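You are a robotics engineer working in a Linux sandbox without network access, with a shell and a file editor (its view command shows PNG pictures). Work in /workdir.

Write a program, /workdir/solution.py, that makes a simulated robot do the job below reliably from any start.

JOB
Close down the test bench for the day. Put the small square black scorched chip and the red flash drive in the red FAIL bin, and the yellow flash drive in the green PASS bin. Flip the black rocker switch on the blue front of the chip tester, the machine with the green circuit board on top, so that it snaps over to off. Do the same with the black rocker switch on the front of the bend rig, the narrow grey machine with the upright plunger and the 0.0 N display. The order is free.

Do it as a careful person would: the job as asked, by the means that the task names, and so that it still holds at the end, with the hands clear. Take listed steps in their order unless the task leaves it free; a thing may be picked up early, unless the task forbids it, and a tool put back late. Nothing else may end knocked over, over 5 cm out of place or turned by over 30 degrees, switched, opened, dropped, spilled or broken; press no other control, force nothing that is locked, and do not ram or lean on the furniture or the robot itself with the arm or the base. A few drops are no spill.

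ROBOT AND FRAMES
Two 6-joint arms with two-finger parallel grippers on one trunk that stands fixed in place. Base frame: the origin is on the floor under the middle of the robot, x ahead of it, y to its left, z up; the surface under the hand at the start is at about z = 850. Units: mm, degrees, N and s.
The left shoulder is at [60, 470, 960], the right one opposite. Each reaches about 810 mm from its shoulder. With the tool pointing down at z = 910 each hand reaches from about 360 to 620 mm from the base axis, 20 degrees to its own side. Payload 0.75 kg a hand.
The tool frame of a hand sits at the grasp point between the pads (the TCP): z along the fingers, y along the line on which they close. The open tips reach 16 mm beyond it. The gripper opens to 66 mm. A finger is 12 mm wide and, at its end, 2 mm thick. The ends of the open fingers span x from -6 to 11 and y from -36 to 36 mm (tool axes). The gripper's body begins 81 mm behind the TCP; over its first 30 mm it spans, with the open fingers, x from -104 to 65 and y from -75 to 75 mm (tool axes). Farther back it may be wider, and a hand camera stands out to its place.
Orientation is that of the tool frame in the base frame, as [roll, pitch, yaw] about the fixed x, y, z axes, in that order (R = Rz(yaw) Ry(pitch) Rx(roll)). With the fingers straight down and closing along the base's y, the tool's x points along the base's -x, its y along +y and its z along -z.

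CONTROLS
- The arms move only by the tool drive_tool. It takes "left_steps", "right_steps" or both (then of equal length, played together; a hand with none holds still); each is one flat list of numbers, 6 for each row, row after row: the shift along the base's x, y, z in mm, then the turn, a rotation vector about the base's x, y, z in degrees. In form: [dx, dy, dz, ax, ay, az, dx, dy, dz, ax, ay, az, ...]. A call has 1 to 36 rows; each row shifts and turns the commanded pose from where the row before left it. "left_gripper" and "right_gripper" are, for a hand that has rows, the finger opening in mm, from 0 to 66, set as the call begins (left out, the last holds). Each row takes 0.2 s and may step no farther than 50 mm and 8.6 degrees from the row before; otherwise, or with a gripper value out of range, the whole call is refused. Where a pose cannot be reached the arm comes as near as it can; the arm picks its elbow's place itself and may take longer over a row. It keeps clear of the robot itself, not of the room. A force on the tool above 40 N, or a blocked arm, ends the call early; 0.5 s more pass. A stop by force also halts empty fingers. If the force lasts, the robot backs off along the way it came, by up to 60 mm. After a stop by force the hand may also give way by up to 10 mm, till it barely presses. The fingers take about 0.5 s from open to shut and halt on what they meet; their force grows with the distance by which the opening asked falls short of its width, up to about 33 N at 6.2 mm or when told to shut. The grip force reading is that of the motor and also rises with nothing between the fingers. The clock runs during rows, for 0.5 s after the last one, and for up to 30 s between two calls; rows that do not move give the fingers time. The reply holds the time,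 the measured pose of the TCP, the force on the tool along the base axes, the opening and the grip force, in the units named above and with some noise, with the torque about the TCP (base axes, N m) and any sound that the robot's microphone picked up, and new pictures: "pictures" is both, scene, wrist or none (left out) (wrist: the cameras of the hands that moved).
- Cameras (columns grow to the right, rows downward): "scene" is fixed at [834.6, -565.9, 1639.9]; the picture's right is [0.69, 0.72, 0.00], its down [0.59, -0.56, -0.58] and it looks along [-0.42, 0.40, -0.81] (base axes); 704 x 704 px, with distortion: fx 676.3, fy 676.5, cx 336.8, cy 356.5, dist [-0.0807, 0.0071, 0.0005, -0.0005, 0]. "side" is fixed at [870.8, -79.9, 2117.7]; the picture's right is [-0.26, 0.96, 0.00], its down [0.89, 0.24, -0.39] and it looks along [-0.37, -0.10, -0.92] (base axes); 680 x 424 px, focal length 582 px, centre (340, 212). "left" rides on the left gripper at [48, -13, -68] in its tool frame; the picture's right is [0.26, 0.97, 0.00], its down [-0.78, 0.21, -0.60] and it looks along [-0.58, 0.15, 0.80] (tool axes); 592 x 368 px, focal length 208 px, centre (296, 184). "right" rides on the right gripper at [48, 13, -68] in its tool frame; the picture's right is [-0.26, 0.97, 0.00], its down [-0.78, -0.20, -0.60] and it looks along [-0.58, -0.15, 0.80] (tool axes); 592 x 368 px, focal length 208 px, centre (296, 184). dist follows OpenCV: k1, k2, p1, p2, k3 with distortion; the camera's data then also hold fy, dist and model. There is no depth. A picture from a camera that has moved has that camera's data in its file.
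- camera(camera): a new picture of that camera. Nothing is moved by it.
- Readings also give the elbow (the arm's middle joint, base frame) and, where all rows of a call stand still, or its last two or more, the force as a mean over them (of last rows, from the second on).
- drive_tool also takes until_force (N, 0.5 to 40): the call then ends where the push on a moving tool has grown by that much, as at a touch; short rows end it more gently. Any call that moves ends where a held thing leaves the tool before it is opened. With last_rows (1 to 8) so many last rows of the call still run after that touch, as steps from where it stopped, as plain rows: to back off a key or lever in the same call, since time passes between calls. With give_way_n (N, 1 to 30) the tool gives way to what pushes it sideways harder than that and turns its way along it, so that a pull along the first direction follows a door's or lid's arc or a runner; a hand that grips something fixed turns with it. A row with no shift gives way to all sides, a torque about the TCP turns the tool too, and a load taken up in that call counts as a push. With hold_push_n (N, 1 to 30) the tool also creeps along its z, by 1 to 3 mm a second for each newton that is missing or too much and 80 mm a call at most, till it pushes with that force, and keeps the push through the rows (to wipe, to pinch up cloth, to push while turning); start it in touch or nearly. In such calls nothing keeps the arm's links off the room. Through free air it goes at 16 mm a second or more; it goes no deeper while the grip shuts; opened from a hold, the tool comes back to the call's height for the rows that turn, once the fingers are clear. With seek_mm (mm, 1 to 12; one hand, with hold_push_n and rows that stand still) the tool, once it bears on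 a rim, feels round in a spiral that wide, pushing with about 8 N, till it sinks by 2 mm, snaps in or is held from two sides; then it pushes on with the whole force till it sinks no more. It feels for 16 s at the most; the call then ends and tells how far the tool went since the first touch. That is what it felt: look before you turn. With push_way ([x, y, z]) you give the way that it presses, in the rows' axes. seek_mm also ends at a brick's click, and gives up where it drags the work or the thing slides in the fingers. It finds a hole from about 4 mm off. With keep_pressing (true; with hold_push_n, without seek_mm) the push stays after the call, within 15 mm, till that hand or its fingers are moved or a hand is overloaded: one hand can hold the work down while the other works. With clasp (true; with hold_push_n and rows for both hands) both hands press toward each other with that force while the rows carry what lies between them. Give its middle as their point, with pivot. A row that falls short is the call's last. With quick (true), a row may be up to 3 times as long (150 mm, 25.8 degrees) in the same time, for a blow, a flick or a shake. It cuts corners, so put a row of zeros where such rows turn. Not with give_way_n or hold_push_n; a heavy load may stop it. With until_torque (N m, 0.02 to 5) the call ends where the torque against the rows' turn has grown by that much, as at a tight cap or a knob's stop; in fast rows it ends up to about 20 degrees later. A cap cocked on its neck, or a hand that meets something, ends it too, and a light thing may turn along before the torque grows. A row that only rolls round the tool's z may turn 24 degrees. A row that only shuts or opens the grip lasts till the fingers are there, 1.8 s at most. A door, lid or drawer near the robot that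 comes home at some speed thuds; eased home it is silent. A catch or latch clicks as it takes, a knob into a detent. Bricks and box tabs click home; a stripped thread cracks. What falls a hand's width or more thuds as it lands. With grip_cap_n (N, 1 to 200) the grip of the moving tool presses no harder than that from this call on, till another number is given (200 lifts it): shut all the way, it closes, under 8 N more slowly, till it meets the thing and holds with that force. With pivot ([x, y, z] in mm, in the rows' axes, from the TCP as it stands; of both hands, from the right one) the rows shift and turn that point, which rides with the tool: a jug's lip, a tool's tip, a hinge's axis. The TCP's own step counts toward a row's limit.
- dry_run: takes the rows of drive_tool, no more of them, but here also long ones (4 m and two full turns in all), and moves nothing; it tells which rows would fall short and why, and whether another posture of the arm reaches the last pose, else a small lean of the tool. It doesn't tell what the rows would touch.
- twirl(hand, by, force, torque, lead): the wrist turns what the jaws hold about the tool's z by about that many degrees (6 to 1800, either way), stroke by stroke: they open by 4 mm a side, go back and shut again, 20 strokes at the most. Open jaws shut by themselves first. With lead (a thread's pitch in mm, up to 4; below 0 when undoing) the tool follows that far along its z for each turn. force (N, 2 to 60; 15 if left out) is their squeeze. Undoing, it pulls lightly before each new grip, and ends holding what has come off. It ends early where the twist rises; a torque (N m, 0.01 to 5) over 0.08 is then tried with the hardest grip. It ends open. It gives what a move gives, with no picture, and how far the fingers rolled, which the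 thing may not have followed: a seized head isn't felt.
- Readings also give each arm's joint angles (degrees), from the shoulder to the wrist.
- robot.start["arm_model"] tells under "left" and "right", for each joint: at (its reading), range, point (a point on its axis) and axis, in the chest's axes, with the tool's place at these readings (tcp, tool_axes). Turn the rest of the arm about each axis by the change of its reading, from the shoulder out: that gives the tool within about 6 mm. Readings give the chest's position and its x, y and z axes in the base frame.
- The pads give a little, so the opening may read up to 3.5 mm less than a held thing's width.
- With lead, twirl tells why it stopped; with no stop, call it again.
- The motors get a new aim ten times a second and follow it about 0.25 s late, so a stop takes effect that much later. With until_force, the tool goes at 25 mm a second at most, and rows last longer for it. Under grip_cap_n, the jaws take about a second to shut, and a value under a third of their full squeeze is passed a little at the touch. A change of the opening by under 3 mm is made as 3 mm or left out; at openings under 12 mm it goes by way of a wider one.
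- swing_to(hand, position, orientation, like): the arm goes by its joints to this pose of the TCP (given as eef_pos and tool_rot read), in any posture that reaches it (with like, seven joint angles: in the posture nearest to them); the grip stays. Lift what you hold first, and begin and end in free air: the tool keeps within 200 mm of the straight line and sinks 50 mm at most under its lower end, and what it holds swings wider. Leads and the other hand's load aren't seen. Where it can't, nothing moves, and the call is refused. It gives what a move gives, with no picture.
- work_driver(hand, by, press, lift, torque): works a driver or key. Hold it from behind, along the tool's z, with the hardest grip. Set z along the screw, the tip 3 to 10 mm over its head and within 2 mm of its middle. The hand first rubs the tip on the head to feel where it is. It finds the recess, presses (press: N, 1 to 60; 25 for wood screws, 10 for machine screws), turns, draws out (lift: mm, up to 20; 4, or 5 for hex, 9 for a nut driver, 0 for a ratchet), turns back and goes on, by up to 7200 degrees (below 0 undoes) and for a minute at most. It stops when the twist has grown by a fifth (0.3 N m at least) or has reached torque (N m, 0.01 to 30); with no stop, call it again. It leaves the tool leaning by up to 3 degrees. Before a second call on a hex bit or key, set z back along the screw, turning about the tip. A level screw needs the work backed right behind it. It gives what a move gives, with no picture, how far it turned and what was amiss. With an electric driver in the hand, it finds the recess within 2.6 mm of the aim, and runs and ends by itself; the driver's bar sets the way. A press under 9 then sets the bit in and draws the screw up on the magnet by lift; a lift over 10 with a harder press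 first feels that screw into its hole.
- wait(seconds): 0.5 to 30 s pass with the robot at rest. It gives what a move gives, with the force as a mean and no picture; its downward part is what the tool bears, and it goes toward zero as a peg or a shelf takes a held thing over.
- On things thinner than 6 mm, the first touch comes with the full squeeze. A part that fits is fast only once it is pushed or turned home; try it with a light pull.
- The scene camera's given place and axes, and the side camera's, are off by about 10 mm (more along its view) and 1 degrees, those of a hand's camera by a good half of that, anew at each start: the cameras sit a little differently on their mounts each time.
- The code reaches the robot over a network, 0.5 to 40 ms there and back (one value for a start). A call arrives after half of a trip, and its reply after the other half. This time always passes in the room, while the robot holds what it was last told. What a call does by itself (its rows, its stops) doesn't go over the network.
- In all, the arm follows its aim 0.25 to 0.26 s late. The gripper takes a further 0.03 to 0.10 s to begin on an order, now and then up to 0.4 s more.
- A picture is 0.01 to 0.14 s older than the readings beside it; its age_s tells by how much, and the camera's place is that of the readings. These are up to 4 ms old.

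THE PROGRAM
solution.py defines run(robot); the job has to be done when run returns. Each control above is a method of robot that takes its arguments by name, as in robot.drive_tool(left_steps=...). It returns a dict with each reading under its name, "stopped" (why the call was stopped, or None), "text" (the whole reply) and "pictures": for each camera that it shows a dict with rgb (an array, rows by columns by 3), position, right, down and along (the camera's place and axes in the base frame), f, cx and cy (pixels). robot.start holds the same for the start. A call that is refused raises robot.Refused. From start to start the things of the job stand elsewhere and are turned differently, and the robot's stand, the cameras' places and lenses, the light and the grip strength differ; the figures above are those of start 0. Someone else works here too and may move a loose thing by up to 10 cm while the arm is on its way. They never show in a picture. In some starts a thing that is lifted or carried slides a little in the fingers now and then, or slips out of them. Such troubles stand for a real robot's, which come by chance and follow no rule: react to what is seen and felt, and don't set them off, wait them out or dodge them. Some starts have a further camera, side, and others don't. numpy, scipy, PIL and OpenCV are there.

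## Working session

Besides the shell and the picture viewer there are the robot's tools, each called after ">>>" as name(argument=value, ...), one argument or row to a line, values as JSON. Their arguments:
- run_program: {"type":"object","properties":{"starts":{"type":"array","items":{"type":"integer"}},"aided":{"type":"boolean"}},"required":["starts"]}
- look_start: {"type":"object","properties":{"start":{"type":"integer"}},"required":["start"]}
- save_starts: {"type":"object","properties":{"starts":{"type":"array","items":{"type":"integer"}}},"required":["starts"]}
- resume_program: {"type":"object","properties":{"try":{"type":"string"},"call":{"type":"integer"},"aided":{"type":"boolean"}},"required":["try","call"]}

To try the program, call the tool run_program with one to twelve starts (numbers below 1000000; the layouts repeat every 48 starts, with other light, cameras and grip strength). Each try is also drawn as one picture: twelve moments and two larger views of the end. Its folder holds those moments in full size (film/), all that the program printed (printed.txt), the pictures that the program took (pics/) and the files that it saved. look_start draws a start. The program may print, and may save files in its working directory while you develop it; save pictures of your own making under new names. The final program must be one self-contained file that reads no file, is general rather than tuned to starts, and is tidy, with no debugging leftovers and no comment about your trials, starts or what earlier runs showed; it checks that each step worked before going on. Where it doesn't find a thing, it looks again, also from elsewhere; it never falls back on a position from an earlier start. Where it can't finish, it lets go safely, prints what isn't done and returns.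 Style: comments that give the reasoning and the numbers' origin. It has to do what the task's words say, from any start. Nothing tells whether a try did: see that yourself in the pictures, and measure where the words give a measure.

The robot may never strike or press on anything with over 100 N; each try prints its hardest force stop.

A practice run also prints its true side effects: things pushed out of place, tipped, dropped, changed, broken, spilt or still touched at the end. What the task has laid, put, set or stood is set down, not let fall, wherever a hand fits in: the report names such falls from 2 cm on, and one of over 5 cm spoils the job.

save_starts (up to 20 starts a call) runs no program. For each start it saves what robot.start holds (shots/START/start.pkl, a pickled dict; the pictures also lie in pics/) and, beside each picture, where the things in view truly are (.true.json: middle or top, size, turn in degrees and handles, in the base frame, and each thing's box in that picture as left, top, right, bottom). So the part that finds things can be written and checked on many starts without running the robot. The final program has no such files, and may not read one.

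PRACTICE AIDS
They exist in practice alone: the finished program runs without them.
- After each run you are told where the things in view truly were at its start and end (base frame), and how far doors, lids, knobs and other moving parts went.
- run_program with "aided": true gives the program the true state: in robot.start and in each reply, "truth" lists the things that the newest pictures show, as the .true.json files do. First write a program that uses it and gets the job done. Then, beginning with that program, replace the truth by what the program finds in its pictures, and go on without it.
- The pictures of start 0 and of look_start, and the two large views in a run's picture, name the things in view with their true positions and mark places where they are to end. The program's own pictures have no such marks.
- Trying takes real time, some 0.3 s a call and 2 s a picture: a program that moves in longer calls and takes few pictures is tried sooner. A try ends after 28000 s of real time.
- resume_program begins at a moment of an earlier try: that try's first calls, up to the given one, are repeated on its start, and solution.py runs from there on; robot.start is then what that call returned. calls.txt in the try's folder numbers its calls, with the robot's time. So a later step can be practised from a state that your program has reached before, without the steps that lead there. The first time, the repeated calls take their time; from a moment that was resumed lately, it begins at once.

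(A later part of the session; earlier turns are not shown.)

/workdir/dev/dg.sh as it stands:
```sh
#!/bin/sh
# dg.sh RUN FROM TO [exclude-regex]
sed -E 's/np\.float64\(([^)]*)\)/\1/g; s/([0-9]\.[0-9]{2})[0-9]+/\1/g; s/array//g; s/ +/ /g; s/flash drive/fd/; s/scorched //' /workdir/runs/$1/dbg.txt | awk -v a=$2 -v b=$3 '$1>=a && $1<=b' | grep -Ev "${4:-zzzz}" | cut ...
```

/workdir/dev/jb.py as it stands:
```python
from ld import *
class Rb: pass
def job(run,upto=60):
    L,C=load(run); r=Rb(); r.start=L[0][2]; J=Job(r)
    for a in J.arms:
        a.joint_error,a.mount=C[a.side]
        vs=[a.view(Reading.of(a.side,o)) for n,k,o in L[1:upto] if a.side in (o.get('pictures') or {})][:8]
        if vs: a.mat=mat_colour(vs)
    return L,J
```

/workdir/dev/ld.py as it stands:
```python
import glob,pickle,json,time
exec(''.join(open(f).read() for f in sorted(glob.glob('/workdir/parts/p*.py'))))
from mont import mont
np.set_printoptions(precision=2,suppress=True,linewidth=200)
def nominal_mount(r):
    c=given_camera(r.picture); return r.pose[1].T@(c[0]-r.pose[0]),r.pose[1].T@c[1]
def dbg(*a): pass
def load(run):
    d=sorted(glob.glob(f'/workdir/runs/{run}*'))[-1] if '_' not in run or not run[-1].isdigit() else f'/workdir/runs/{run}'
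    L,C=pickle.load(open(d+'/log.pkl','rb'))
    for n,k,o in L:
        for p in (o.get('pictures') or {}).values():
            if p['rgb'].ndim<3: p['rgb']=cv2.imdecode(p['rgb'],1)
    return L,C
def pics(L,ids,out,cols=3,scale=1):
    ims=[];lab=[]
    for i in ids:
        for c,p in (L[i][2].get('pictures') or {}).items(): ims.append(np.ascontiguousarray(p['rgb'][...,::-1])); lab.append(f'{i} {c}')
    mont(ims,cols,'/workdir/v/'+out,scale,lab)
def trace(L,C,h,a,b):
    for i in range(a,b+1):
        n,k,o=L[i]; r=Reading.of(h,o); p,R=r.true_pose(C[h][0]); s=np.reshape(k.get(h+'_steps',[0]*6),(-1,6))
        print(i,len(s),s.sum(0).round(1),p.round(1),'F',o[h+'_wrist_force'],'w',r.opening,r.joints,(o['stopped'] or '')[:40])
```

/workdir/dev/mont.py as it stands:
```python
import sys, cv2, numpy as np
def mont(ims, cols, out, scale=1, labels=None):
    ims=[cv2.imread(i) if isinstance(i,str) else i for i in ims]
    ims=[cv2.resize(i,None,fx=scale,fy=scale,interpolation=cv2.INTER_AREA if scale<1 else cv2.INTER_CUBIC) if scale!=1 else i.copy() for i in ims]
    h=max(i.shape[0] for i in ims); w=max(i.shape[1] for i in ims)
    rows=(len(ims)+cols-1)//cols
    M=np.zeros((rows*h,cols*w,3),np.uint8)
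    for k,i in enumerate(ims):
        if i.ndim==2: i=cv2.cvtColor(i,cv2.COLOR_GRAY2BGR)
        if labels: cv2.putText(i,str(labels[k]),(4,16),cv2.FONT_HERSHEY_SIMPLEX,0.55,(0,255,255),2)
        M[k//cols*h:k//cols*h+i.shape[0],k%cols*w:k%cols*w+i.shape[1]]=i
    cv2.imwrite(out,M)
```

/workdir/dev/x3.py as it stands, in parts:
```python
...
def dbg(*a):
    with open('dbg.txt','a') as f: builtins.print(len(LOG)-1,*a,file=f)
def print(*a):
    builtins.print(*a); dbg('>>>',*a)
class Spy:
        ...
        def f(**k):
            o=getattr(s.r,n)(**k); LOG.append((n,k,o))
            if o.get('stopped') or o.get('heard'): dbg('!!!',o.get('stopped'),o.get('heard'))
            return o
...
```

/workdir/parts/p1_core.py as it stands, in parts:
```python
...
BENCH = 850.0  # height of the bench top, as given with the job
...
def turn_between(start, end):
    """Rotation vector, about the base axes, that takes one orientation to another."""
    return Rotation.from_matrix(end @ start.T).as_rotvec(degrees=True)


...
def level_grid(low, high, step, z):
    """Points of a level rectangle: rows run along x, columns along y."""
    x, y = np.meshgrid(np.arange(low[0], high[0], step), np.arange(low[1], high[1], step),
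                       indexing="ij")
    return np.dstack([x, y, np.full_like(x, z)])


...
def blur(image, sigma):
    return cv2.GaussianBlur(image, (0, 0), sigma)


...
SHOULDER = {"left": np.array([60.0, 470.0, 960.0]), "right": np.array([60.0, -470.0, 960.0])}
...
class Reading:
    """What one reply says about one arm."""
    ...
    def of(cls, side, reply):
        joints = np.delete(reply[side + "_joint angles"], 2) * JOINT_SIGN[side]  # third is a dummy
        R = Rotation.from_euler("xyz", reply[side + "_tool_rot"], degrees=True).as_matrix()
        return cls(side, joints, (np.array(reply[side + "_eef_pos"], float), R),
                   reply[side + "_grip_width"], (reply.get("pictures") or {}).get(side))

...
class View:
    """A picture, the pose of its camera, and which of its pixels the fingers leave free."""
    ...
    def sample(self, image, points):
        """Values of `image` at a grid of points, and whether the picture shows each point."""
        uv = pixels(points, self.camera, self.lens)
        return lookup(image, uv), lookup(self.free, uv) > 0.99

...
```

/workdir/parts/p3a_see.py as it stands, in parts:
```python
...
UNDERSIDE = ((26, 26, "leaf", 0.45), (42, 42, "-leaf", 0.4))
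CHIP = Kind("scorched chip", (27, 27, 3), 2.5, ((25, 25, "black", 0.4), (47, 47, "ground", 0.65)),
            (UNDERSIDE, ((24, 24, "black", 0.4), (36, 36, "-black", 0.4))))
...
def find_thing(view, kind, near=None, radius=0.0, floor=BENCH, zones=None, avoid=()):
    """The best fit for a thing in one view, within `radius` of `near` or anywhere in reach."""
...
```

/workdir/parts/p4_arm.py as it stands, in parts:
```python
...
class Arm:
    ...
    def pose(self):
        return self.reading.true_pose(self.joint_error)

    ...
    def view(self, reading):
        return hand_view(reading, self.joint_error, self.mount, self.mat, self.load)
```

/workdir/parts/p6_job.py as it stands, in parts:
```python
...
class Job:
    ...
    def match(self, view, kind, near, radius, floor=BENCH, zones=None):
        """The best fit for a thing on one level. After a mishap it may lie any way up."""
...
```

View /workdir/v/t35.png

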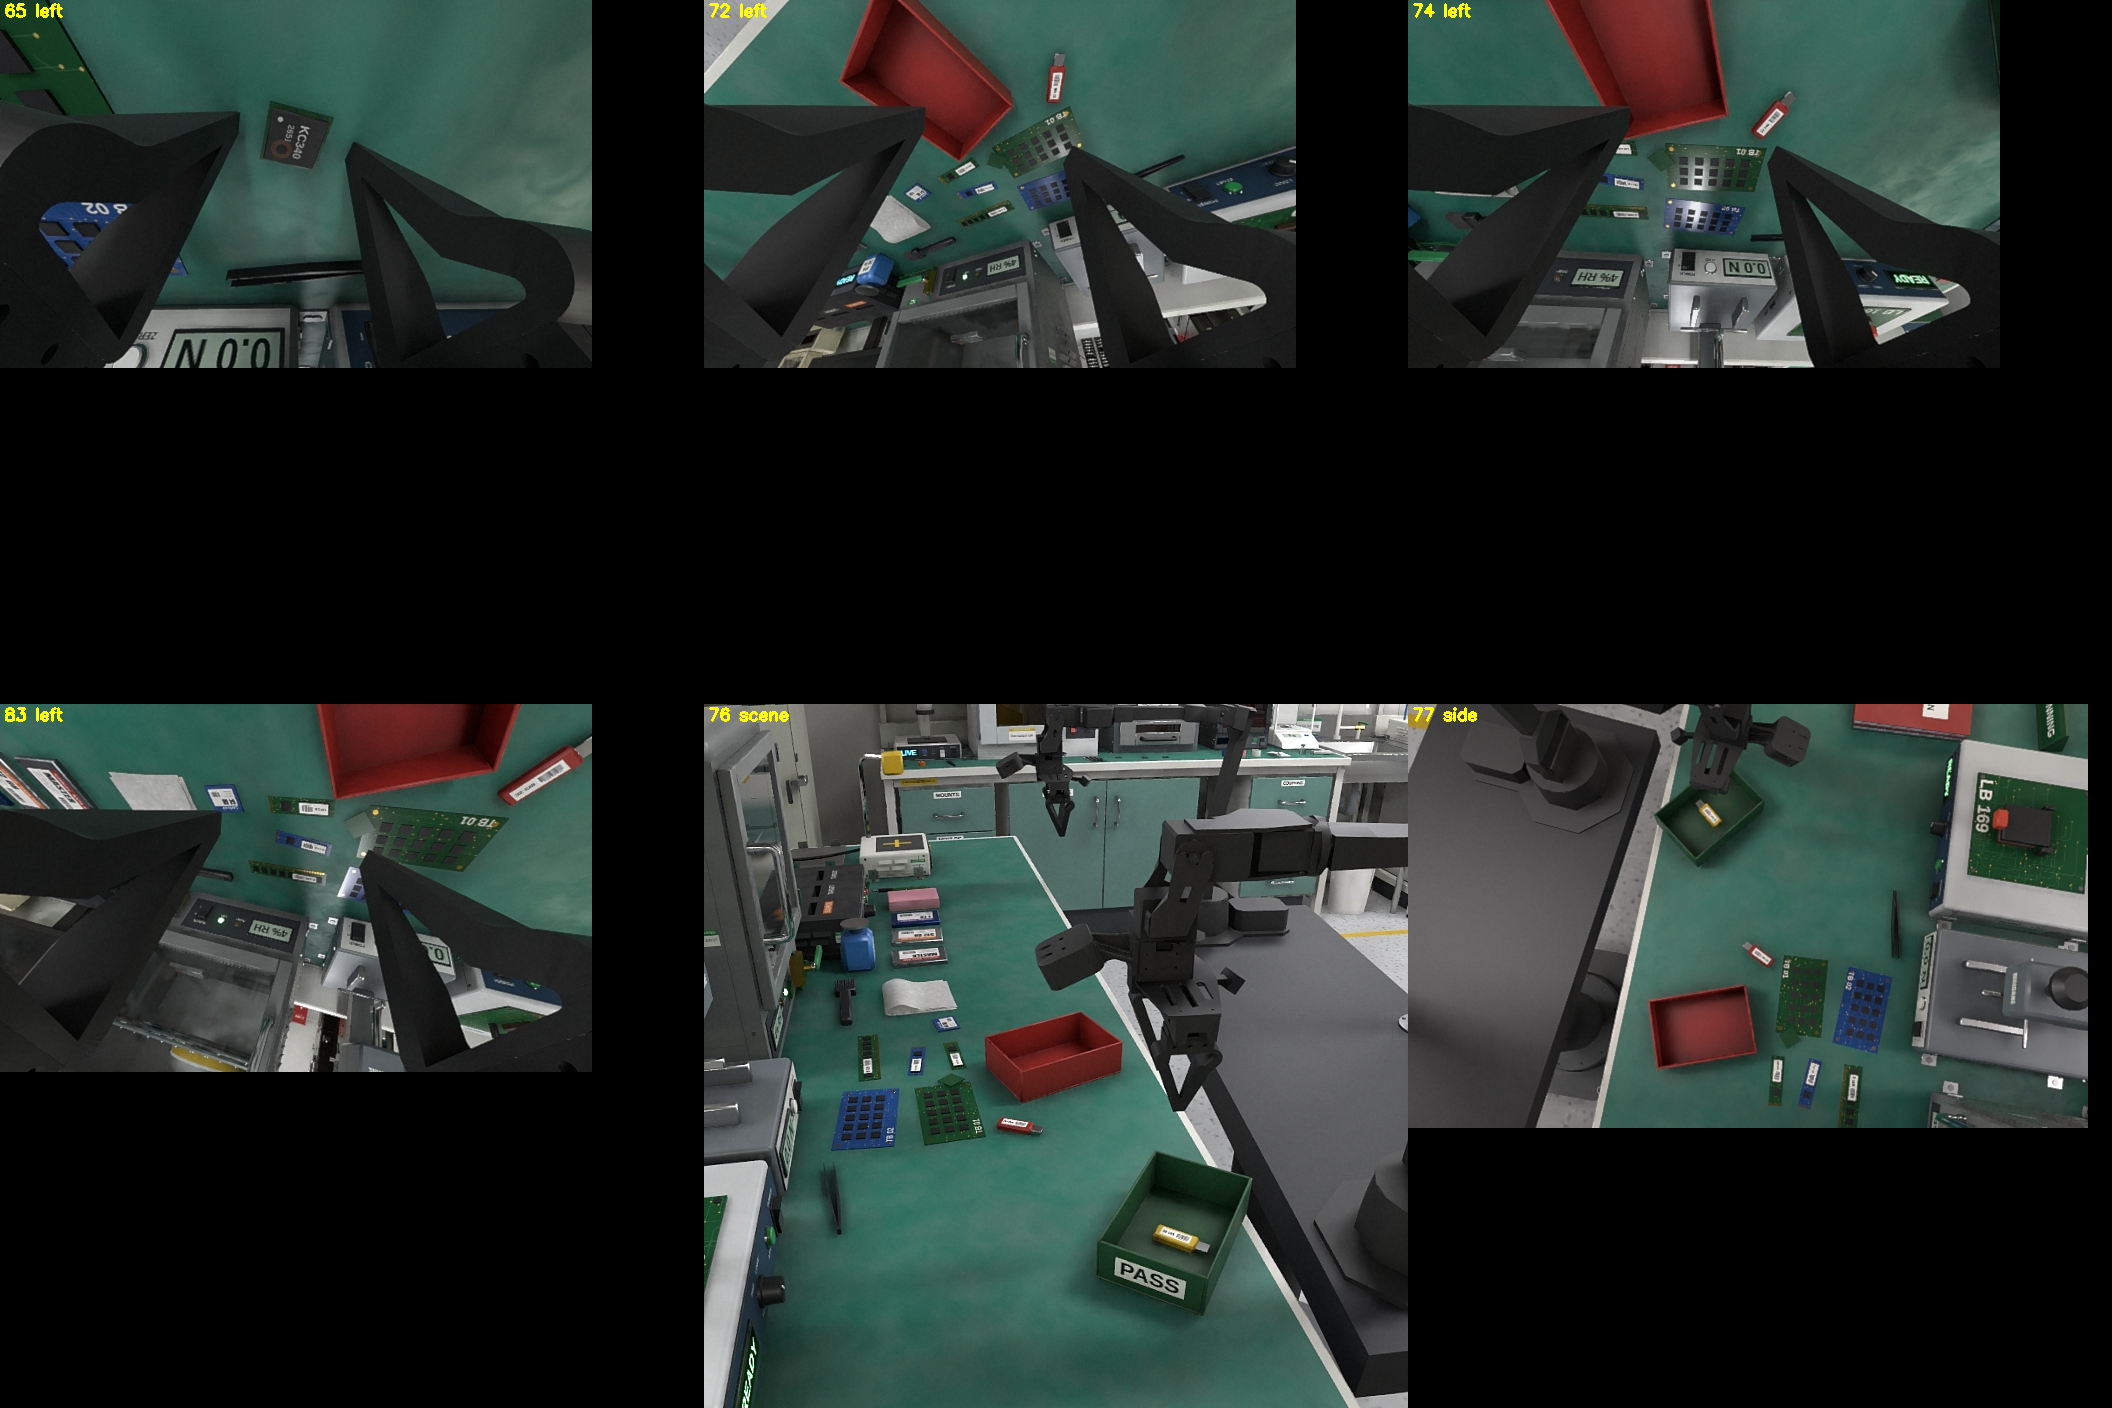

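```bash
cd /workdir/dev; cat sub.py; cat x3.py; cat > t_rest.py <<'E'
from ld import *
import re
for d in sorted(glob.glob('/workdir/runs/026_start*'))[:8]:
    L,C=pickle.load(open(d+'/log.pkl','rb'))
    for line in open(d+'/dbg.txt'):
        m=re.match(r'\s*(\d+).*release',line)
        if m:
            i=int(m[1])
            for j in range(i+1,i+8):
                n,k,o=L[j]
                if k.get('pictures'):
                    h='left' if 'left_steps' in k else 'right'
                    a,b=Reading.of(h,L[j-1][2]),Reading.of(h,o)
                    print(d[-7:],j,round(np.linalg.norm(a.pose[0]-b.pose[0]),1),round(np.linalg.norm(turn_between(a.pose[1],b.pose[1])),2),'t',round(o['clock']-L[j-1][2]['clock'],2),round(L[j+1][2]['clock']-o['clock'],2),end=' | ')
            print()
E
python3 t_rest.py
```

```text
def sub(f,*pairs):
    f='/workdir/parts/'+f; s=open(f).read()
    for a,b in pairs:
        assert s.count(a)==1,(f,a,s.count(a))
        s=s.replace(a,b)
    open(f,'w').write(s)
def between(f,a,b,new):
    f='/workdir/parts/'+f; s=open(f).read(); i=s.index(a); j=s.index(b,i) if b else len(s)
    open(f,'w').write(s[:i]+new+s[j:])


# ---- dev helpers
import pickle, builtins, traceback, time
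np.set_printoptions(precision=1,suppress=True,linewidth=200)
LOG=[]
def dbg(*a):
    with open('dbg.txt','a') as f: builtins.print(len(LOG)-1,*a,file=f)
def print(*a):
    builtins.print(*a); dbg('>>>',*a)
class Spy:
    def __init__(s,r): s.r=r; s.start=r.start; s.Refused=r.Refused; LOG.append(('start',{},r.start))
    def __getattr__(s,n):
        def f(**k):
            o=getattr(s.r,n)(**k); LOG.append((n,k,o))
            if o.get('stopped') or o.get('heard'): dbg('!!!',o.get('stopped'),o.get('heard'))
            return o
        return f
_run=run; JOBS=[]
_init=Job.__init__
def _i(self,r): _init(self,r); JOBS.append(self)
Job.__init__=_i
def run(robot):
    try: _run(Spy(robot))
    finally:
        dbg('clock',LOG[-1][2].get('clock'),'cpu',time.process_time())
        for n,k,o in LOG:
            for p in (o.get('pictures') or {}).values(): p['rgb']=cv2.imencode('.jpg',np.asarray(p['rgb']),[1,98,cv2.IMWRITE_JPEG_SAMPLING_FACTOR,cv2.IMWRITE_JPEG_SAMPLING_FACTOR_444])[1]
        pickle.dump((LOG,{a.side:(a.joint_error,a.mount) for a in JOBS[0].arms}),open('log.pkl','wb'))
start23 41 0.1 0.0 t 0.7 1.6 | start23 43 0.2 0.0 t 0.7 1.3 | 
start23 70 0.0 0.0 t 0.7 1.4 | start23 72 0.0 0.0 t 0.7 1.5 | 
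start23 100 0.1 0.0 t 0.7 1.3 | start23 102 0.1 0.0 t 0.8 1.3 | 
start25 39 0.2 0.0 t 0.8 1.3 | start25 41 0.1 0.0 t 0.7 1.3 | 
start25 67 0.1 0.0 t 0.7 1.5 | start25 69 0.4 0.1 t 0.7 1.1 | 
start25 95 0.7 0.1 t 0.7 1.3 | start25 97 0.1 0.0 t 0.7 1.3 | 
start26 39 0.0 0.0 t 0.8 1.3 | start26 41 0.0 0.0 t 0.8 1.3 | 
start26 69 0.1 0.0 t 0.8 1.3 | start26 71 0.0 0.0 t 0.8 1.3 | 
start26 100 0.2 0.1 t 0.8 1.3 | start26 102 0.1 0.0 t 0.8 1.3 | 
start27 40 0.2 0.0 t 0.8 1.5 | start27 42 0.4 0.0 t 0.7 1.1 | 
start27 68 0.1 0.0 t 0.7 1.3 | start27 70 0.1 0.1 t 0.7 1.3 | 
start27 95 0.1 0.0 t 0.8 1.5 | start27 97 0.4 0.1 t 0.7 1.3 | 
start29 40 0.0 0.0 t 0.7 1.4 | start29 42 0.0 0.0 t 0.7 1.4 | 
start29 68 0.1 0.0 t 0.7 1.4 | start29 70 0.2 0.1 t 0.7 1.3 | 
start29 96 0.2 0.0 t 0.8 1.3 | start29 98 0.0 0.0 t 0.7 1.4 | 
start32 40 0.1 0.1 t 0.7 1.4 | start32 42 0.1 0.0 t 0.7 1.3 | 
start32 90 0.0 0.0 t 0.7 1.6 | start32 92 0.2 0.0 t 0.7 1.4 | 
start32 121 0.1 0.0 t 0.7 1.6 | start32 123 0.1 0.0 t 0.7 1.4 | 
start34 40 0.2 0.1 t 0.7 1.4 | start34 42 0.0 0.0 t 0.7 1.4 | 
start34 68 0.2 0.1 t 0.8 1.4 | start34 70 0.0 0.0 t 0.7 1.3 | 
start34 95 0.0 0.0 t 0.7 1.4 | start34 97 0.1 0.17 t 0.7 1.4 | 
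start35 42 0.0 0.0 t 0.7 1.4 | start35 44 0.1 0.0 t 0.7 1.4 | 
start35 72 0.1 0.0 t 0.7 2.6 | start35 74 0.1 0.0 t 0.8 3.8 | 
start35 200 0.1 0.1 t 0.7 1.2 | start35 202 0.0 0.0 t 0.7 1.2 | 
```

```bash
cd /workdir && ls runs | tail -45 | tr '\n' ' '; for r in 020_start23 020_start25 022_start31; do echo $r; grep -n "see.*chip\|locate.*chip" runs/$r/dbg.txt | cut -c1-150 | head -12; done
```

```text
016_start14 017_start11 017_start14 018_start15 018_start16 018_start17 018_start18 019_start16 019_start19 019_start20 020_start23 020_start25 020_start26 021_start23 021_start27 021_start29 022_start15 022_start16 022_start17 022_start18 022_start19 022_start20 022_start24 022_start31 023_start20 023_start27 023_start31 024_start20 024_start27 024_start31 025_start20 025_start23 025_start34 026_start23 026_start25 026_start26 026_start27 026_start29 026_start32 026_start34 026_start35 026_start36 026_start37 026_start38 026_start39 020_start23
9:3 locate scorched chip [(array([ 654.2, -374.8]), 0.85), (array([ 654.2, -379.8]), 0.77)]
12:3    see scorched chip [ 654.  -374.5] 45 0.86 None
15:3    see scorched chip [ 654.2 -379.8] 45 0.77 None
19:3    see scorched chip [ 654.  -374.5] 45 0.86 None
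23:3    see scorched chip [ 654.2 -379.8] 45 0.77 None
30:21    see scorched chip [ 659.5 -363. ] 47 0.85 None
40:40    see scorched chip [ 660.2 -363.2] 49 0.85 None
54:68    see scorched chip [ 660. -364.] 47 0.84 None
58:72    see scorched chip [ 661.8 -368.2] 47 0.82 None
65:86    see scorched chip [ 627. -374.] 47 0.75 None
66:88    see scorched chip [ 628.2 -371.2] 47 0.87 None
79:112    see scorched chip [ 569.6 -510.3] 22 0.62 None
020_start25
9:4 locate scorched chip [(array([545.2, 329.8]), 0.8), (array([554.2, 340.8]), 0.75)]
12:4    see scorched chip [545. 330.] 45 0.8 None
15:4    see scorched chip [554.2 340.8] 45 0.75 None
19:4    see scorched chip [545. 330.] 45 0.8 None
23:4    see scorched chip [554.2 340.8] 45 0.75 None
30:22    see scorched chip [558. 354.] 45 0.84 None
32:24    see scorched chip [555.8 351.8] 43 0.78 None
40:42    see scorched chip [558. 353.] 43 0.63 None
42:44    see scorched chip [555.8 351.8] 43 0.8 None
55:69    see scorched chip [558. 353.] 43 0.63 None
59:71    see scorched chip [554.2 347.8] 45 0.86 None
61:73    see scorched chip [558. 349.] 45 0.85 None
022_start31
9:4 locate scorched chip [(array([540.8,  71.2]), 0.88), (array([550.2,  80.8]), 0.8)]
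12:4    see scorched chip [541.   71.5] 17 0.87 None
15:4    see scorched chip [550.2  80.8] 19 0.8 None
19:4    see scorched chip [541.   71.5] 17 0.87 None
23:4    see scorched chip [550.2  80.8] 19 0.8 None
31:24    see scorched chip [547.  70.] 18 0.81 None
48:52    see scorched chip [547.2  69.8] 17 0.86 None
64:87    see scorched chip [339.3  15.5] 82 0.76 None
69:89    see scorched chip [340.   15.2] 83 0.77 None
70:91    see scorched chip [340.3  15. ] 82 0.78 None
82:118    see scorched chip [ 276.2 -114.8] 16 0.79 FAIL bin
87:121    see scorched chip [ 265.  -123.5] 15 0.7 FAIL bin
```

```bash
cd /workdir/dev && cat > t_diff.py <<'E'
from ld import *
ims=[];lab=[]
for run in ('026_start35','020_start25','020_start26'):
    L,C=load(run)
    for cam in ('scene','side'):
        ids=[i for i,(n,k,o) in enumerate(L) if n=='camera' and k['camera']==cam]
        print(run,cam,ids)
        if len(ids)<2: continue
        j=[i for i in ids if i>75][0]
        a,b=[L[i][2]['pictures'][cam]['rgb'].astype(np.float32) for i in (ids[0],j)]
        d=np.abs(blur(a,1)-blur(b,1)).max(2)
        v=View(L[j][2]['pictures'][cam]); g=level_grid((300,-200),(750,500),1.5,BENCH)
        ims+= [np.ascontiguousarray(v.sample(b,g)[0][...,::-1]).astype(np.uint8),cv2.cvtColor(np.clip(v.sample(d,g)[0]*8,0,255).astype(np.uint8),cv2.COLOR_GRAY2BGR)]; lab+=[f'{run} {cam} {j}','diff']
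mont(ims,4,'/workdir/v/diff.png',1,lab)
E
python3 t_diff.py
```

```text
026_start35 scene [3, 76, 85, 94, 111, 128, 145, 156]
026_start35 side [4, 77, 86, 95, 112, 129, 146, 157]
020_start25 scene [3, 183, 192, 209, 220, 231, 240, 275, 325, 360, 395, 429, 464, 499, 534]
020_start25 side [4, 184, 193, 210, 221, 232, 241, 276, 326, 361, 396, 430, 465, 500, 535]
020_start26 scene [3, 166, 175, 184, 201, 218, 237, 248, 273, 282, 316, 351, 386, 421, 456, 491]
020_start26 side [4, 167, 176, 185, 202, 219, 238, 249, 274, 283, 317, 352, 387, 422, 457, 492]
```

View /workdir/v/diff.png

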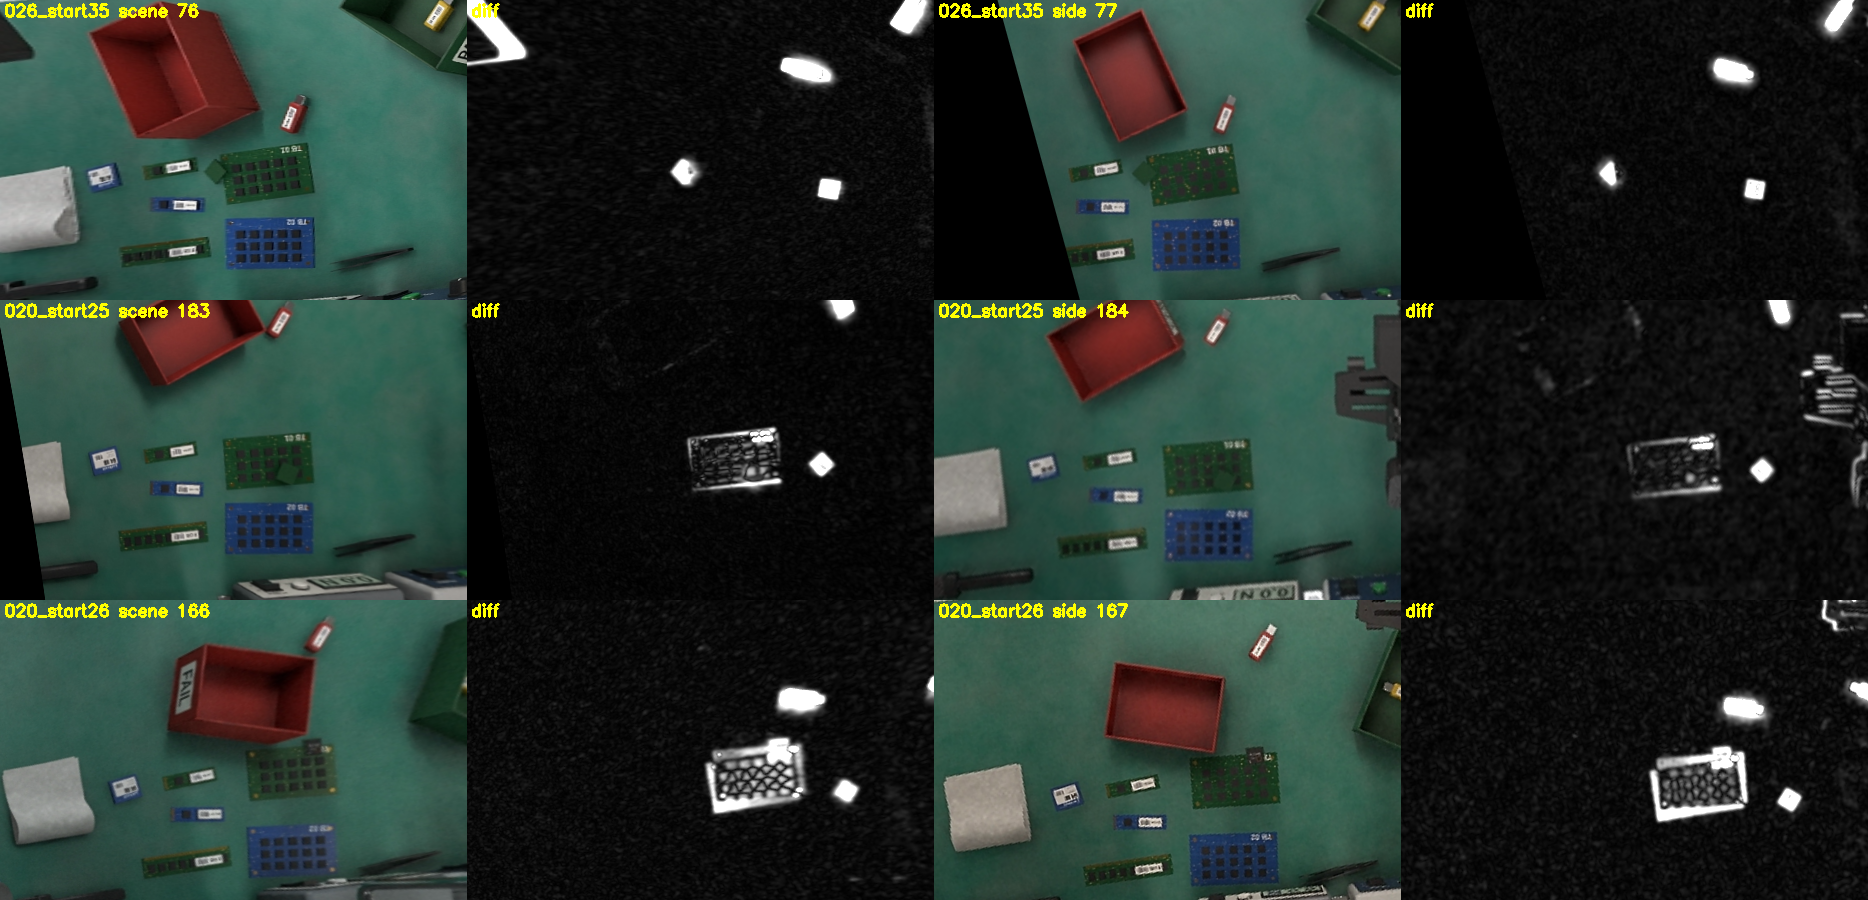

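```bash
cd /workdir/dev && cat > t_under.py <<'E'
from jb import *
import sys
Z={'u0':UNDERSIDE,
 'u1':((24,24,'leaf',0.7),(40,40,'-leaf',0.1)),
 'u2':((25,25,'leaf',0.6),(37,37,'-leaf',0.15)),
 'u3':((25,25,'leaf',0.6),(40,40,'mat',0.1)),
 'b0':CHIP.overturned[1],
 'b1':((24,24,'black',0.5),(36,36,'-black',0.2))}
for run,place,a,b in (('026_start35',(563,123),70,130),('020_start26',(517,272),160,200),('022_start31',(340,15),85,92)):
    L,J=job(run); place=np.array(place,float); print(run)
    for i in range(a,b):
        for c,p in (L[i][2].get('pictures') or {}).items():
            if c in SHOULDER:
                arm=J.arms[c=='right']; v=arm.view(Reading.of(c,L[i][2]))
            else: v=View(p)
            if not v.sample(v.free,np.r_[place,853][None,None])[1].all(): continue
            s=''
            for n,z in Z.items():
                t=find_thing(v,CHIP,place,12,BENCH,z); f=find_thing(v,CHIP,place,130,BENCH,z,[place])
                s+=f' {n} {t.score:.2f}/{f.score:.2f}'
            print(i,c,s,t.place)
E
python3 t_under.py
```

```text
026_start35
72 left  u0 0.57/0.61 u1 0.68/0.67 u2 0.66/0.62 u3 0.70/0.72 b0 0.00/0.41 b1 0.00/0.50 [551. 111.]
74 left  u0 0.59/0.52 u1 0.70/0.63 u2 0.67/0.59 u3 0.72/0.63 b0 0.00/0.54 b1 0.00/0.63 [551. 111.]
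76 scene  u0 0.57/0.67 u1 0.69/0.66 u2 0.67/0.67 u3 0.73/0.68 b0 0.00/0.33 b1 0.00/0.09 [551. 111.]
77 side  u0 0.56/0.64 u1 0.69/0.60 u2 0.67/0.62 u3 0.71/0.62 b0 0.00/0.25 b1 0.00/0.00 [551. 111.]
79 left  u0 0.61/0.59 u1 0.71/0.67 u2 0.68/0.62 u3 0.73/0.73 b0 0.00/0.38 b1 0.00/0.51 [551. 111.]
81 left  u0 0.58/0.64 u1 0.69/0.69 u2 0.67/0.64 u3 0.71/0.74 b0 0.00/0.47 b1 0.00/0.55 [551. 111.]
83 left  u0 0.61/0.61 u1 0.72/0.68 u2 0.69/0.65 u3 0.72/0.71 b0 0.51/0.49 b1 0.54/0.54 [563.75 123.75]
85 scene  u0 0.58/0.66 u1 0.69/0.63 u2 0.67/0.66 u3 0.73/0.68 b0 0.00/0.32 b1 0.00/0.00 [551. 111.]
86 side  u0 0.57/0.64 u1 0.70/0.59 u2 0.67/0.62 u3 0.72/0.61 b0 0.00/0.25 b1 0.00/0.00 [551. 111.]
88 left  u0 0.62/0.63 u1 0.71/0.67 u2 0.68/0.63 u3 0.73/0.73 b0 0.00/0.38 b1 0.00/0.51 [551. 111.]
90 left  u0 0.57/0.59 u1 0.70/0.66 u2 0.67/0.62 u3 0.72/0.72 b0 0.00/0.44 b1 0.00/0.49 [551. 111.]
92 left  u0 0.61/0.54 u1 0.73/0.55 u2 0.70/0.55 u3 0.74/0.52 b0 0.00/0.53 b1 0.00/0.55 [551. 111.]
94 scene  u0 0.58/0.66 u1 0.69/0.64 u2 0.67/0.65 u3 0.73/0.68 b0 0.00/0.32 b1 0.00/0.00 [551. 111.]
95 side  u0 0.56/0.63 u1 0.69/0.60 u2 0.66/0.61 u3 0.71/0.61 b0 0.00/0.27 b1 0.00/0.00 [551. 111.]
97 left  u0 0.57/0.58 u1 0.68/0.66 u2 0.66/0.62 u3 0.71/0.71 b0 0.00/0.44 b1 0.00/0.52 [551. 111.]
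99 left  u0 0.58/0.58 u1 0.70/0.65 u2 0.68/0.61 u3 0.72/0.71 b0 0.00/0.46 b1 0.00/0.43 [551. 111.]
101 left  u0 0.57/0.60 u1 0.69/0.68 u2 0.66/0.63 u3 0.71/0.73 b0 0.00/0.44 b1 0.00/0.52 [551. 111.]
103 left  u0 0.54/0.62 u1 0.65/0.70 u2 0.62/0.65 u3 0.67/0.75 b0 0.00/0.42 b1 0.00/0.46 [551. 111.]
105 left  u0 0.56/0.64 u1 0.67/0.70 u2 0.63/0.65 u3 0.70/0.75 b0 0.00/0.44 b1 0.00/0.58 [551. 111.]
111 scene  u0 0.59/0.67 u1 0.70/0.65 u2 0.68/0.67 u3 0.74/0.69 b0 0.00/0.32 b1 0.00/0.00 [551. 111.]
112 side  u0 0.56/0.64 u1 0.69/0.61 u2 0.67/0.62 u3 0.71/0.62 b0 0.00/0.26 b1 0.00/0.00 [551. 111.]
114 left  u0 0.57/0.57 u1 0.68/0.66 u2 0.67/0.62 u3 0.71/0.71 b0 0.00/0.34 b1 0.00/0.17 [551. 111.]
116 left  u0 0.58/0.61 u1 0.70/0.70 u2 0.67/0.65 u3 0.72/0.74 b0 0.00/0.46 b1 0.00/0.43 [551. 111.]
118 left  u0 0.57/0.62 u1 0.69/0.67 u2 0.66/0.63 u3 0.71/0.72 b0 0.00/0.48 b1 0.00/0.56 [551. 111.]
120 left  u0 0.54/0.62 u1 0.66/0.68 u2 0.64/0.63 u3 0.69/0.73 b0 0.00/0.38 b1 0.00/0.47 [551. 111.]
122 left  u0 0.55/0.66 u1 0.67/0.71 u2 0.64/0.66 u3 0.70/0.76 b0 0.00/0.41 b1 0.00/0.53 [551. 111.]
124 left  u0 0.58/0.59 u1 0.71/0.67 u2 0.68/0.62 u3 0.73/0.72 b0 0.00/0.30 b1 0.00/0.13 [551. 111.]
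126 left  u0 0.61/0.50 u1 0.73/0.55 u2 0.71/0.57 u3 0.75/0.57 b0 0.00/0.57 b1 0.00/0.60 [551. 111.]
128 scene  u0 0.57/0.67 u1 0.69/0.67 u2 0.67/0.67 u3 0.73/0.69 b0 0.00/0.33 b1 0.00/0.00 [551. 111.]
129 side  u0 0.56/0.63 u1 0.69/0.60 u2 0.67/0.61 u3 0.72/0.62 b0 0.00/0.25 b1 0.00/0.00 [551. 111.]
020_start26
160 left  u0 0.35/0.54 u1 0.00/0.62 u2 0.46/0.60 u3 0.38/0.59 b0 0.68/0.51 b1 0.75/0.61 [529.75 282.75]
162 left  u0 0.34/0.51 u1 0.00/0.62 u2 0.00/0.61 u3 0.00/0.58 b0 0.72/0.53 b1 0.76/0.61 [530.25 283.25]
164 left  u0 0.38/0.52 u1 0.00/0.62 u2 0.45/0.64 u3 0.35/0.59 b0 0.76/0.47 b1 0.79/0.53 [529.75 284.25]
166 scene  u0 0.47/0.48 u1 0.46/0.61 u2 0.51/0.59 u3 0.48/0.64 b0 0.52/0.38 b1 0.64/0.43 [520.75 267.25]
167 side  u0 0.29/0.54 u1 0.00/0.63 u2 0.00/0.61 u3 0.00/0.64 b0 0.69/0.56 b1 0.74/0.63 [532.75 281.25]
169 left  u0 0.43/0.56 u1 0.00/0.62 u2 0.49/0.63 u3 0.38/0.57 b0 0.51/0.42 b1 0.64/0.56 [529.25 283.25]
171 left  u0 0.34/0.50 u1 0.00/0.60 u2 0.00/0.59 u3 0.00/0.63 b0 0.74/0.53 b1 0.78/0.61 [530.75 283.75]
173 left  u0 0.39/0.52 u1 0.00/0.58 u2 0.42/0.59 u3 0.32/0.57 b0 0.78/0.55 b1 0.81/0.61 [529.75 284.75]
175 scene  u0 0.46/0.49 u1 0.43/0.64 u2 0.49/0.61 u3 0.46/0.65 b0 0.53/0.39 b1 0.64/0.45 [520.75 267.25]
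176 side  u0 0.30/0.54 u1 0.00/0.63 u2 0.00/0.60 u3 0.00/0.64 b0 0.70/0.55 b1 0.75/0.63 [533.25 281.25]
178 left  u0 0.39/0.53 u1 0.00/0.63 u2 0.50/0.63 u3 0.40/0.55 b0 0.53/0.45 b1 0.65/0.54 [529.25 283.25]
182 left  u0 0.49/0.53 u1 0.00/0.62 u2 0.50/0.60 u3 0.27/0.55 b0 0.78/0.52 b1 0.81/0.59 [528.75 283.75]
184 scene  u0 0.46/0.48 u1 0.45/0.62 u2 0.50/0.60 u3 0.47/0.64 b0 0.54/0.40 b1 0.64/0.44 [520.75 267.25]
185 side  u0 0.31/0.55 u1 0.00/0.62 u2 0.00/0.60 u3 0.00/0.64 b0 0.71/0.57 b1 0.75/0.64 [532.75 281.25]
187 left  u0 0.34/0.49 u1 0.00/0.61 u2 0.39/0.59 u3 0.34/0.64 b0 0.69/0.49 b1 0.74/0.62 [531.25 284.25]
189 left  u0 0.36/0.51 u1 0.00/0.62 u2 0.41/0.62 u3 0.33/0.60 b0 0.75/0.54 b1 0.78/0.60 [530.25 283.25]
191 left  u0 0.36/0.54 u1 0.00/0.61 u2 0.44/0.61 u3 0.36/0.56 b0 0.69/0.51 b1 0.75/0.52 [530.25 282.75]
193 left  u0 0.41/0.49 u1 0.00/0.62 u2 0.45/0.61 u3 0.38/0.59 b0 0.44/0.43 b1 0.58/0.56 [529.25 284.25]
195 left  u0 0.40/0.54 u1 0.00/0.62 u2 0.48/0.61 u3 0.38/0.55 b0 0.51/0.41 b1 0.64/0.54 [529.75 283.25]
197 left  u0 0.31/0.48 u1 0.00/0.61 u2 0.43/0.59 u3 0.39/0.65 b0 0.51/0.52 b1 0.62/0.57 [529.75 285.25]
199 left  u0 0.00/0.52 u1 0.00/0.60 u2 0.00/0.60 u3 0.00/0.53 b0 0.52/0.42 b1 0.63/0.56 [527.75 283.75]
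022_start31
87 right  u0 0.84/0.23 u1 0.84/0.00 u2 0.82/0.00 u3 0.86/0.00 b0 0.00/0.36 b1 0.00/0.40 [328.   3.]
89 right  u0 0.85/0.23 u1 0.85/0.00 u2 0.83/0.00 u3 0.87/0.00 b0 0.00/0.52 b1 0.00/0.52 [328.   3.]
91 right  u0 0.87/0.22 u1 0.89/0.00 u2 0.87/0.00 u3 0.90/0.00 b0 0.00/0.55 b1 0.00/0.62 [328.   3.]
```

```bash
cd /workdir && sh dev/dg.sh 026_start35 110 175 'bin|fd' | cut -c1-260 | head -40; cat dev/x7.py dev/x8.py
```

```text
120 locate chip [(([527. , 253.7]), 0.46), (([594.5, 137.2]), 0.44), (([598. , 148.2]), 0.46), (([598.5, 147.2]), 0.43), (([590. , 208.7]), 0.44), (([598. , 147.2]), 0.41
120 choice left 109.96 (35.95, 208.53)
124 see chip [672.8 98.5] 7 0.48 None
126 see chip [593.8 196.5] 12 0.52 None
126 >>> Setback: the chip is not where it was thought to be.
137 locate chip [(([527. , 253.7]), 0.46), (([528. , 235.7]), 0.41), (([531. , 245.2]), 0.4), (([532. , 245.2]), 0.41), (([585. , 220.2]), 0.42), (([565. , 153.2]), 0.38)
137 choice left 102.91 (32.75, 208.53)
141 see chip [531.8 246.5] 9 0.4 None
143 see chip [532.8 246.5] 9 0.42 None
143 >>> Setback: the chip is not where it was thought to be.
154 locate chip [(([533.5, 149.7]), 0.28), (([554. , 196.2]), 0.31), (([553. , 242.7]), 0.36), (([586. , 239.2]), 0.41), (([585. , 220.7]), 0.39), (([565.5, 152.7]), 0.39
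154 >>> Setback: the chip is not to be seen.
157 locate chip [(([ 219.2, -140.2]), 0.61), (([721.8, 539.8]), 0.7)]
161 see chip [757. 542.] 6 0.59 None
163 see chip [768.5 472. ] 44 0.62 None
163 >>> Setback: the left hand had no room to take the chip.
165 see chip [763.8 445.2] 23 0.64 None
167 see chip [770.5 424. ] -2 0.61 None
167 >>> Setback: the left hand had no room to take the chip.
169 see chip [763.8 444.8] 27 0.63 None
171 see chip [770.5 424. ] -4 0.62 None
171 >>> Setback: the left hand had no room to take the chip.
173 see chip [764.2 444.8] 24 0.62 None
175 see chip [771. 425.] -1 0.6 None
175 >>> Setback: the left hand had no room to take the chip.
175 choice left 20.38 (22.38, 168.04)
# deliberate drops of the chip, to exercise the recovery
_sd=Job.set_down; MODES=['board','edge','rim']
def _s(self,arm,plan,floor,is_clear):
    k=arm.load.kind; rng=np.random.default_rng(int(abs(plan.pose[0][0])*10))
    if k is CHIP and MODES and floor==BIN_FLOOR:
        mode=MODES.pop(0); own=self.known[FAIL_BIN]
        self.park(self.other(arm)); self.wide=[]; self.rise(arm)
        p,R=arm.pose; g=plan.above
        if mode=='rim':
            for share in np.linspace(0,1,120):
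                goal=(p+share*(g[0]-p),turn(share*turn_between(R,g[1]))@R)
                if beyond_outline(own,arm.load.lying(goal,0).place)<5: break
        else:
            rig=arm.panels[RIG]; t=rig.place+rot_z(rig.yaw)@([-160,65,0] if mode=='board' else [-185,92,0])+rng.uniform(-6,6,3)
            R=tool_turn(bearing(t-SHOULDER[arm.side]),np.degrees(np.arccos(-arm.load.up[2])))
            goal=(np.r_[t[:2]-arm.load.lying((np.zeros(3),R),0).place,940],R)
        self.go(arm,arm.sweep(goal)); arm.settle(goal,2)
        print('DROP',len(LOG),mode)
        arm.drive([STILL]*2,grip=36); arm.drive([STILL]*4,grip=0); self.check_load(arm)
    _sd(self,arm,plan,floor,is_clear)
Job.set_down=_s
_pk=Job.pick; _did=set()
def _p(self,arm,thing):
    if thing.kind not in _did:
        _did.add(thing.kind); self.draw_clear(arm,thing); raise Setback('forced slide')
    _pk(self,arm,thing)
Job.switch_off=lambda s,m:s.done.add(m)
SORTING=SORTING[1:2]
Job.check_bins=lambda s:None
# flip the chip on purpose, to exercise the righting
_sd=Job.set_down; ST=['put','flip']
def _s(self,arm,plan,floor,is_clear):
    if ST[:1]==['put'] and floor==BIN_FLOOR:
        ST.pop(0); self.put_on_bench(arm,arm); return
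    _sd(self,arm,plan,floor,is_clear)
Job.set_down=_s
_in=Job.inspect
def _n(self,arm,kind):
    t=_in(self,arm,kind)
    if kind is CHIP:
        print('CHIP',len(LOG),t.place,round(t.score,2),t.face_down)
        if ST==['flip']:
            ST.pop(0); t.face_down=True; self.upset.add(CHIP); self.turnings=-1
    return t
Job.inspect=_n
_sg=Arm.set_grip
def _g(self,o):
    dbg('grip',o,'lean',round(np.degrees(np.arccos(-self.pose[1][2,2])),1),'z',self.pose[0][2].round(1)); _sg(self,o)
Arm.set_grip=_g
Job.switch_off=lambda s,m:s.done.add(m)
SORTING=SORTING[1:2]
Job.check_bins=lambda s:None
```

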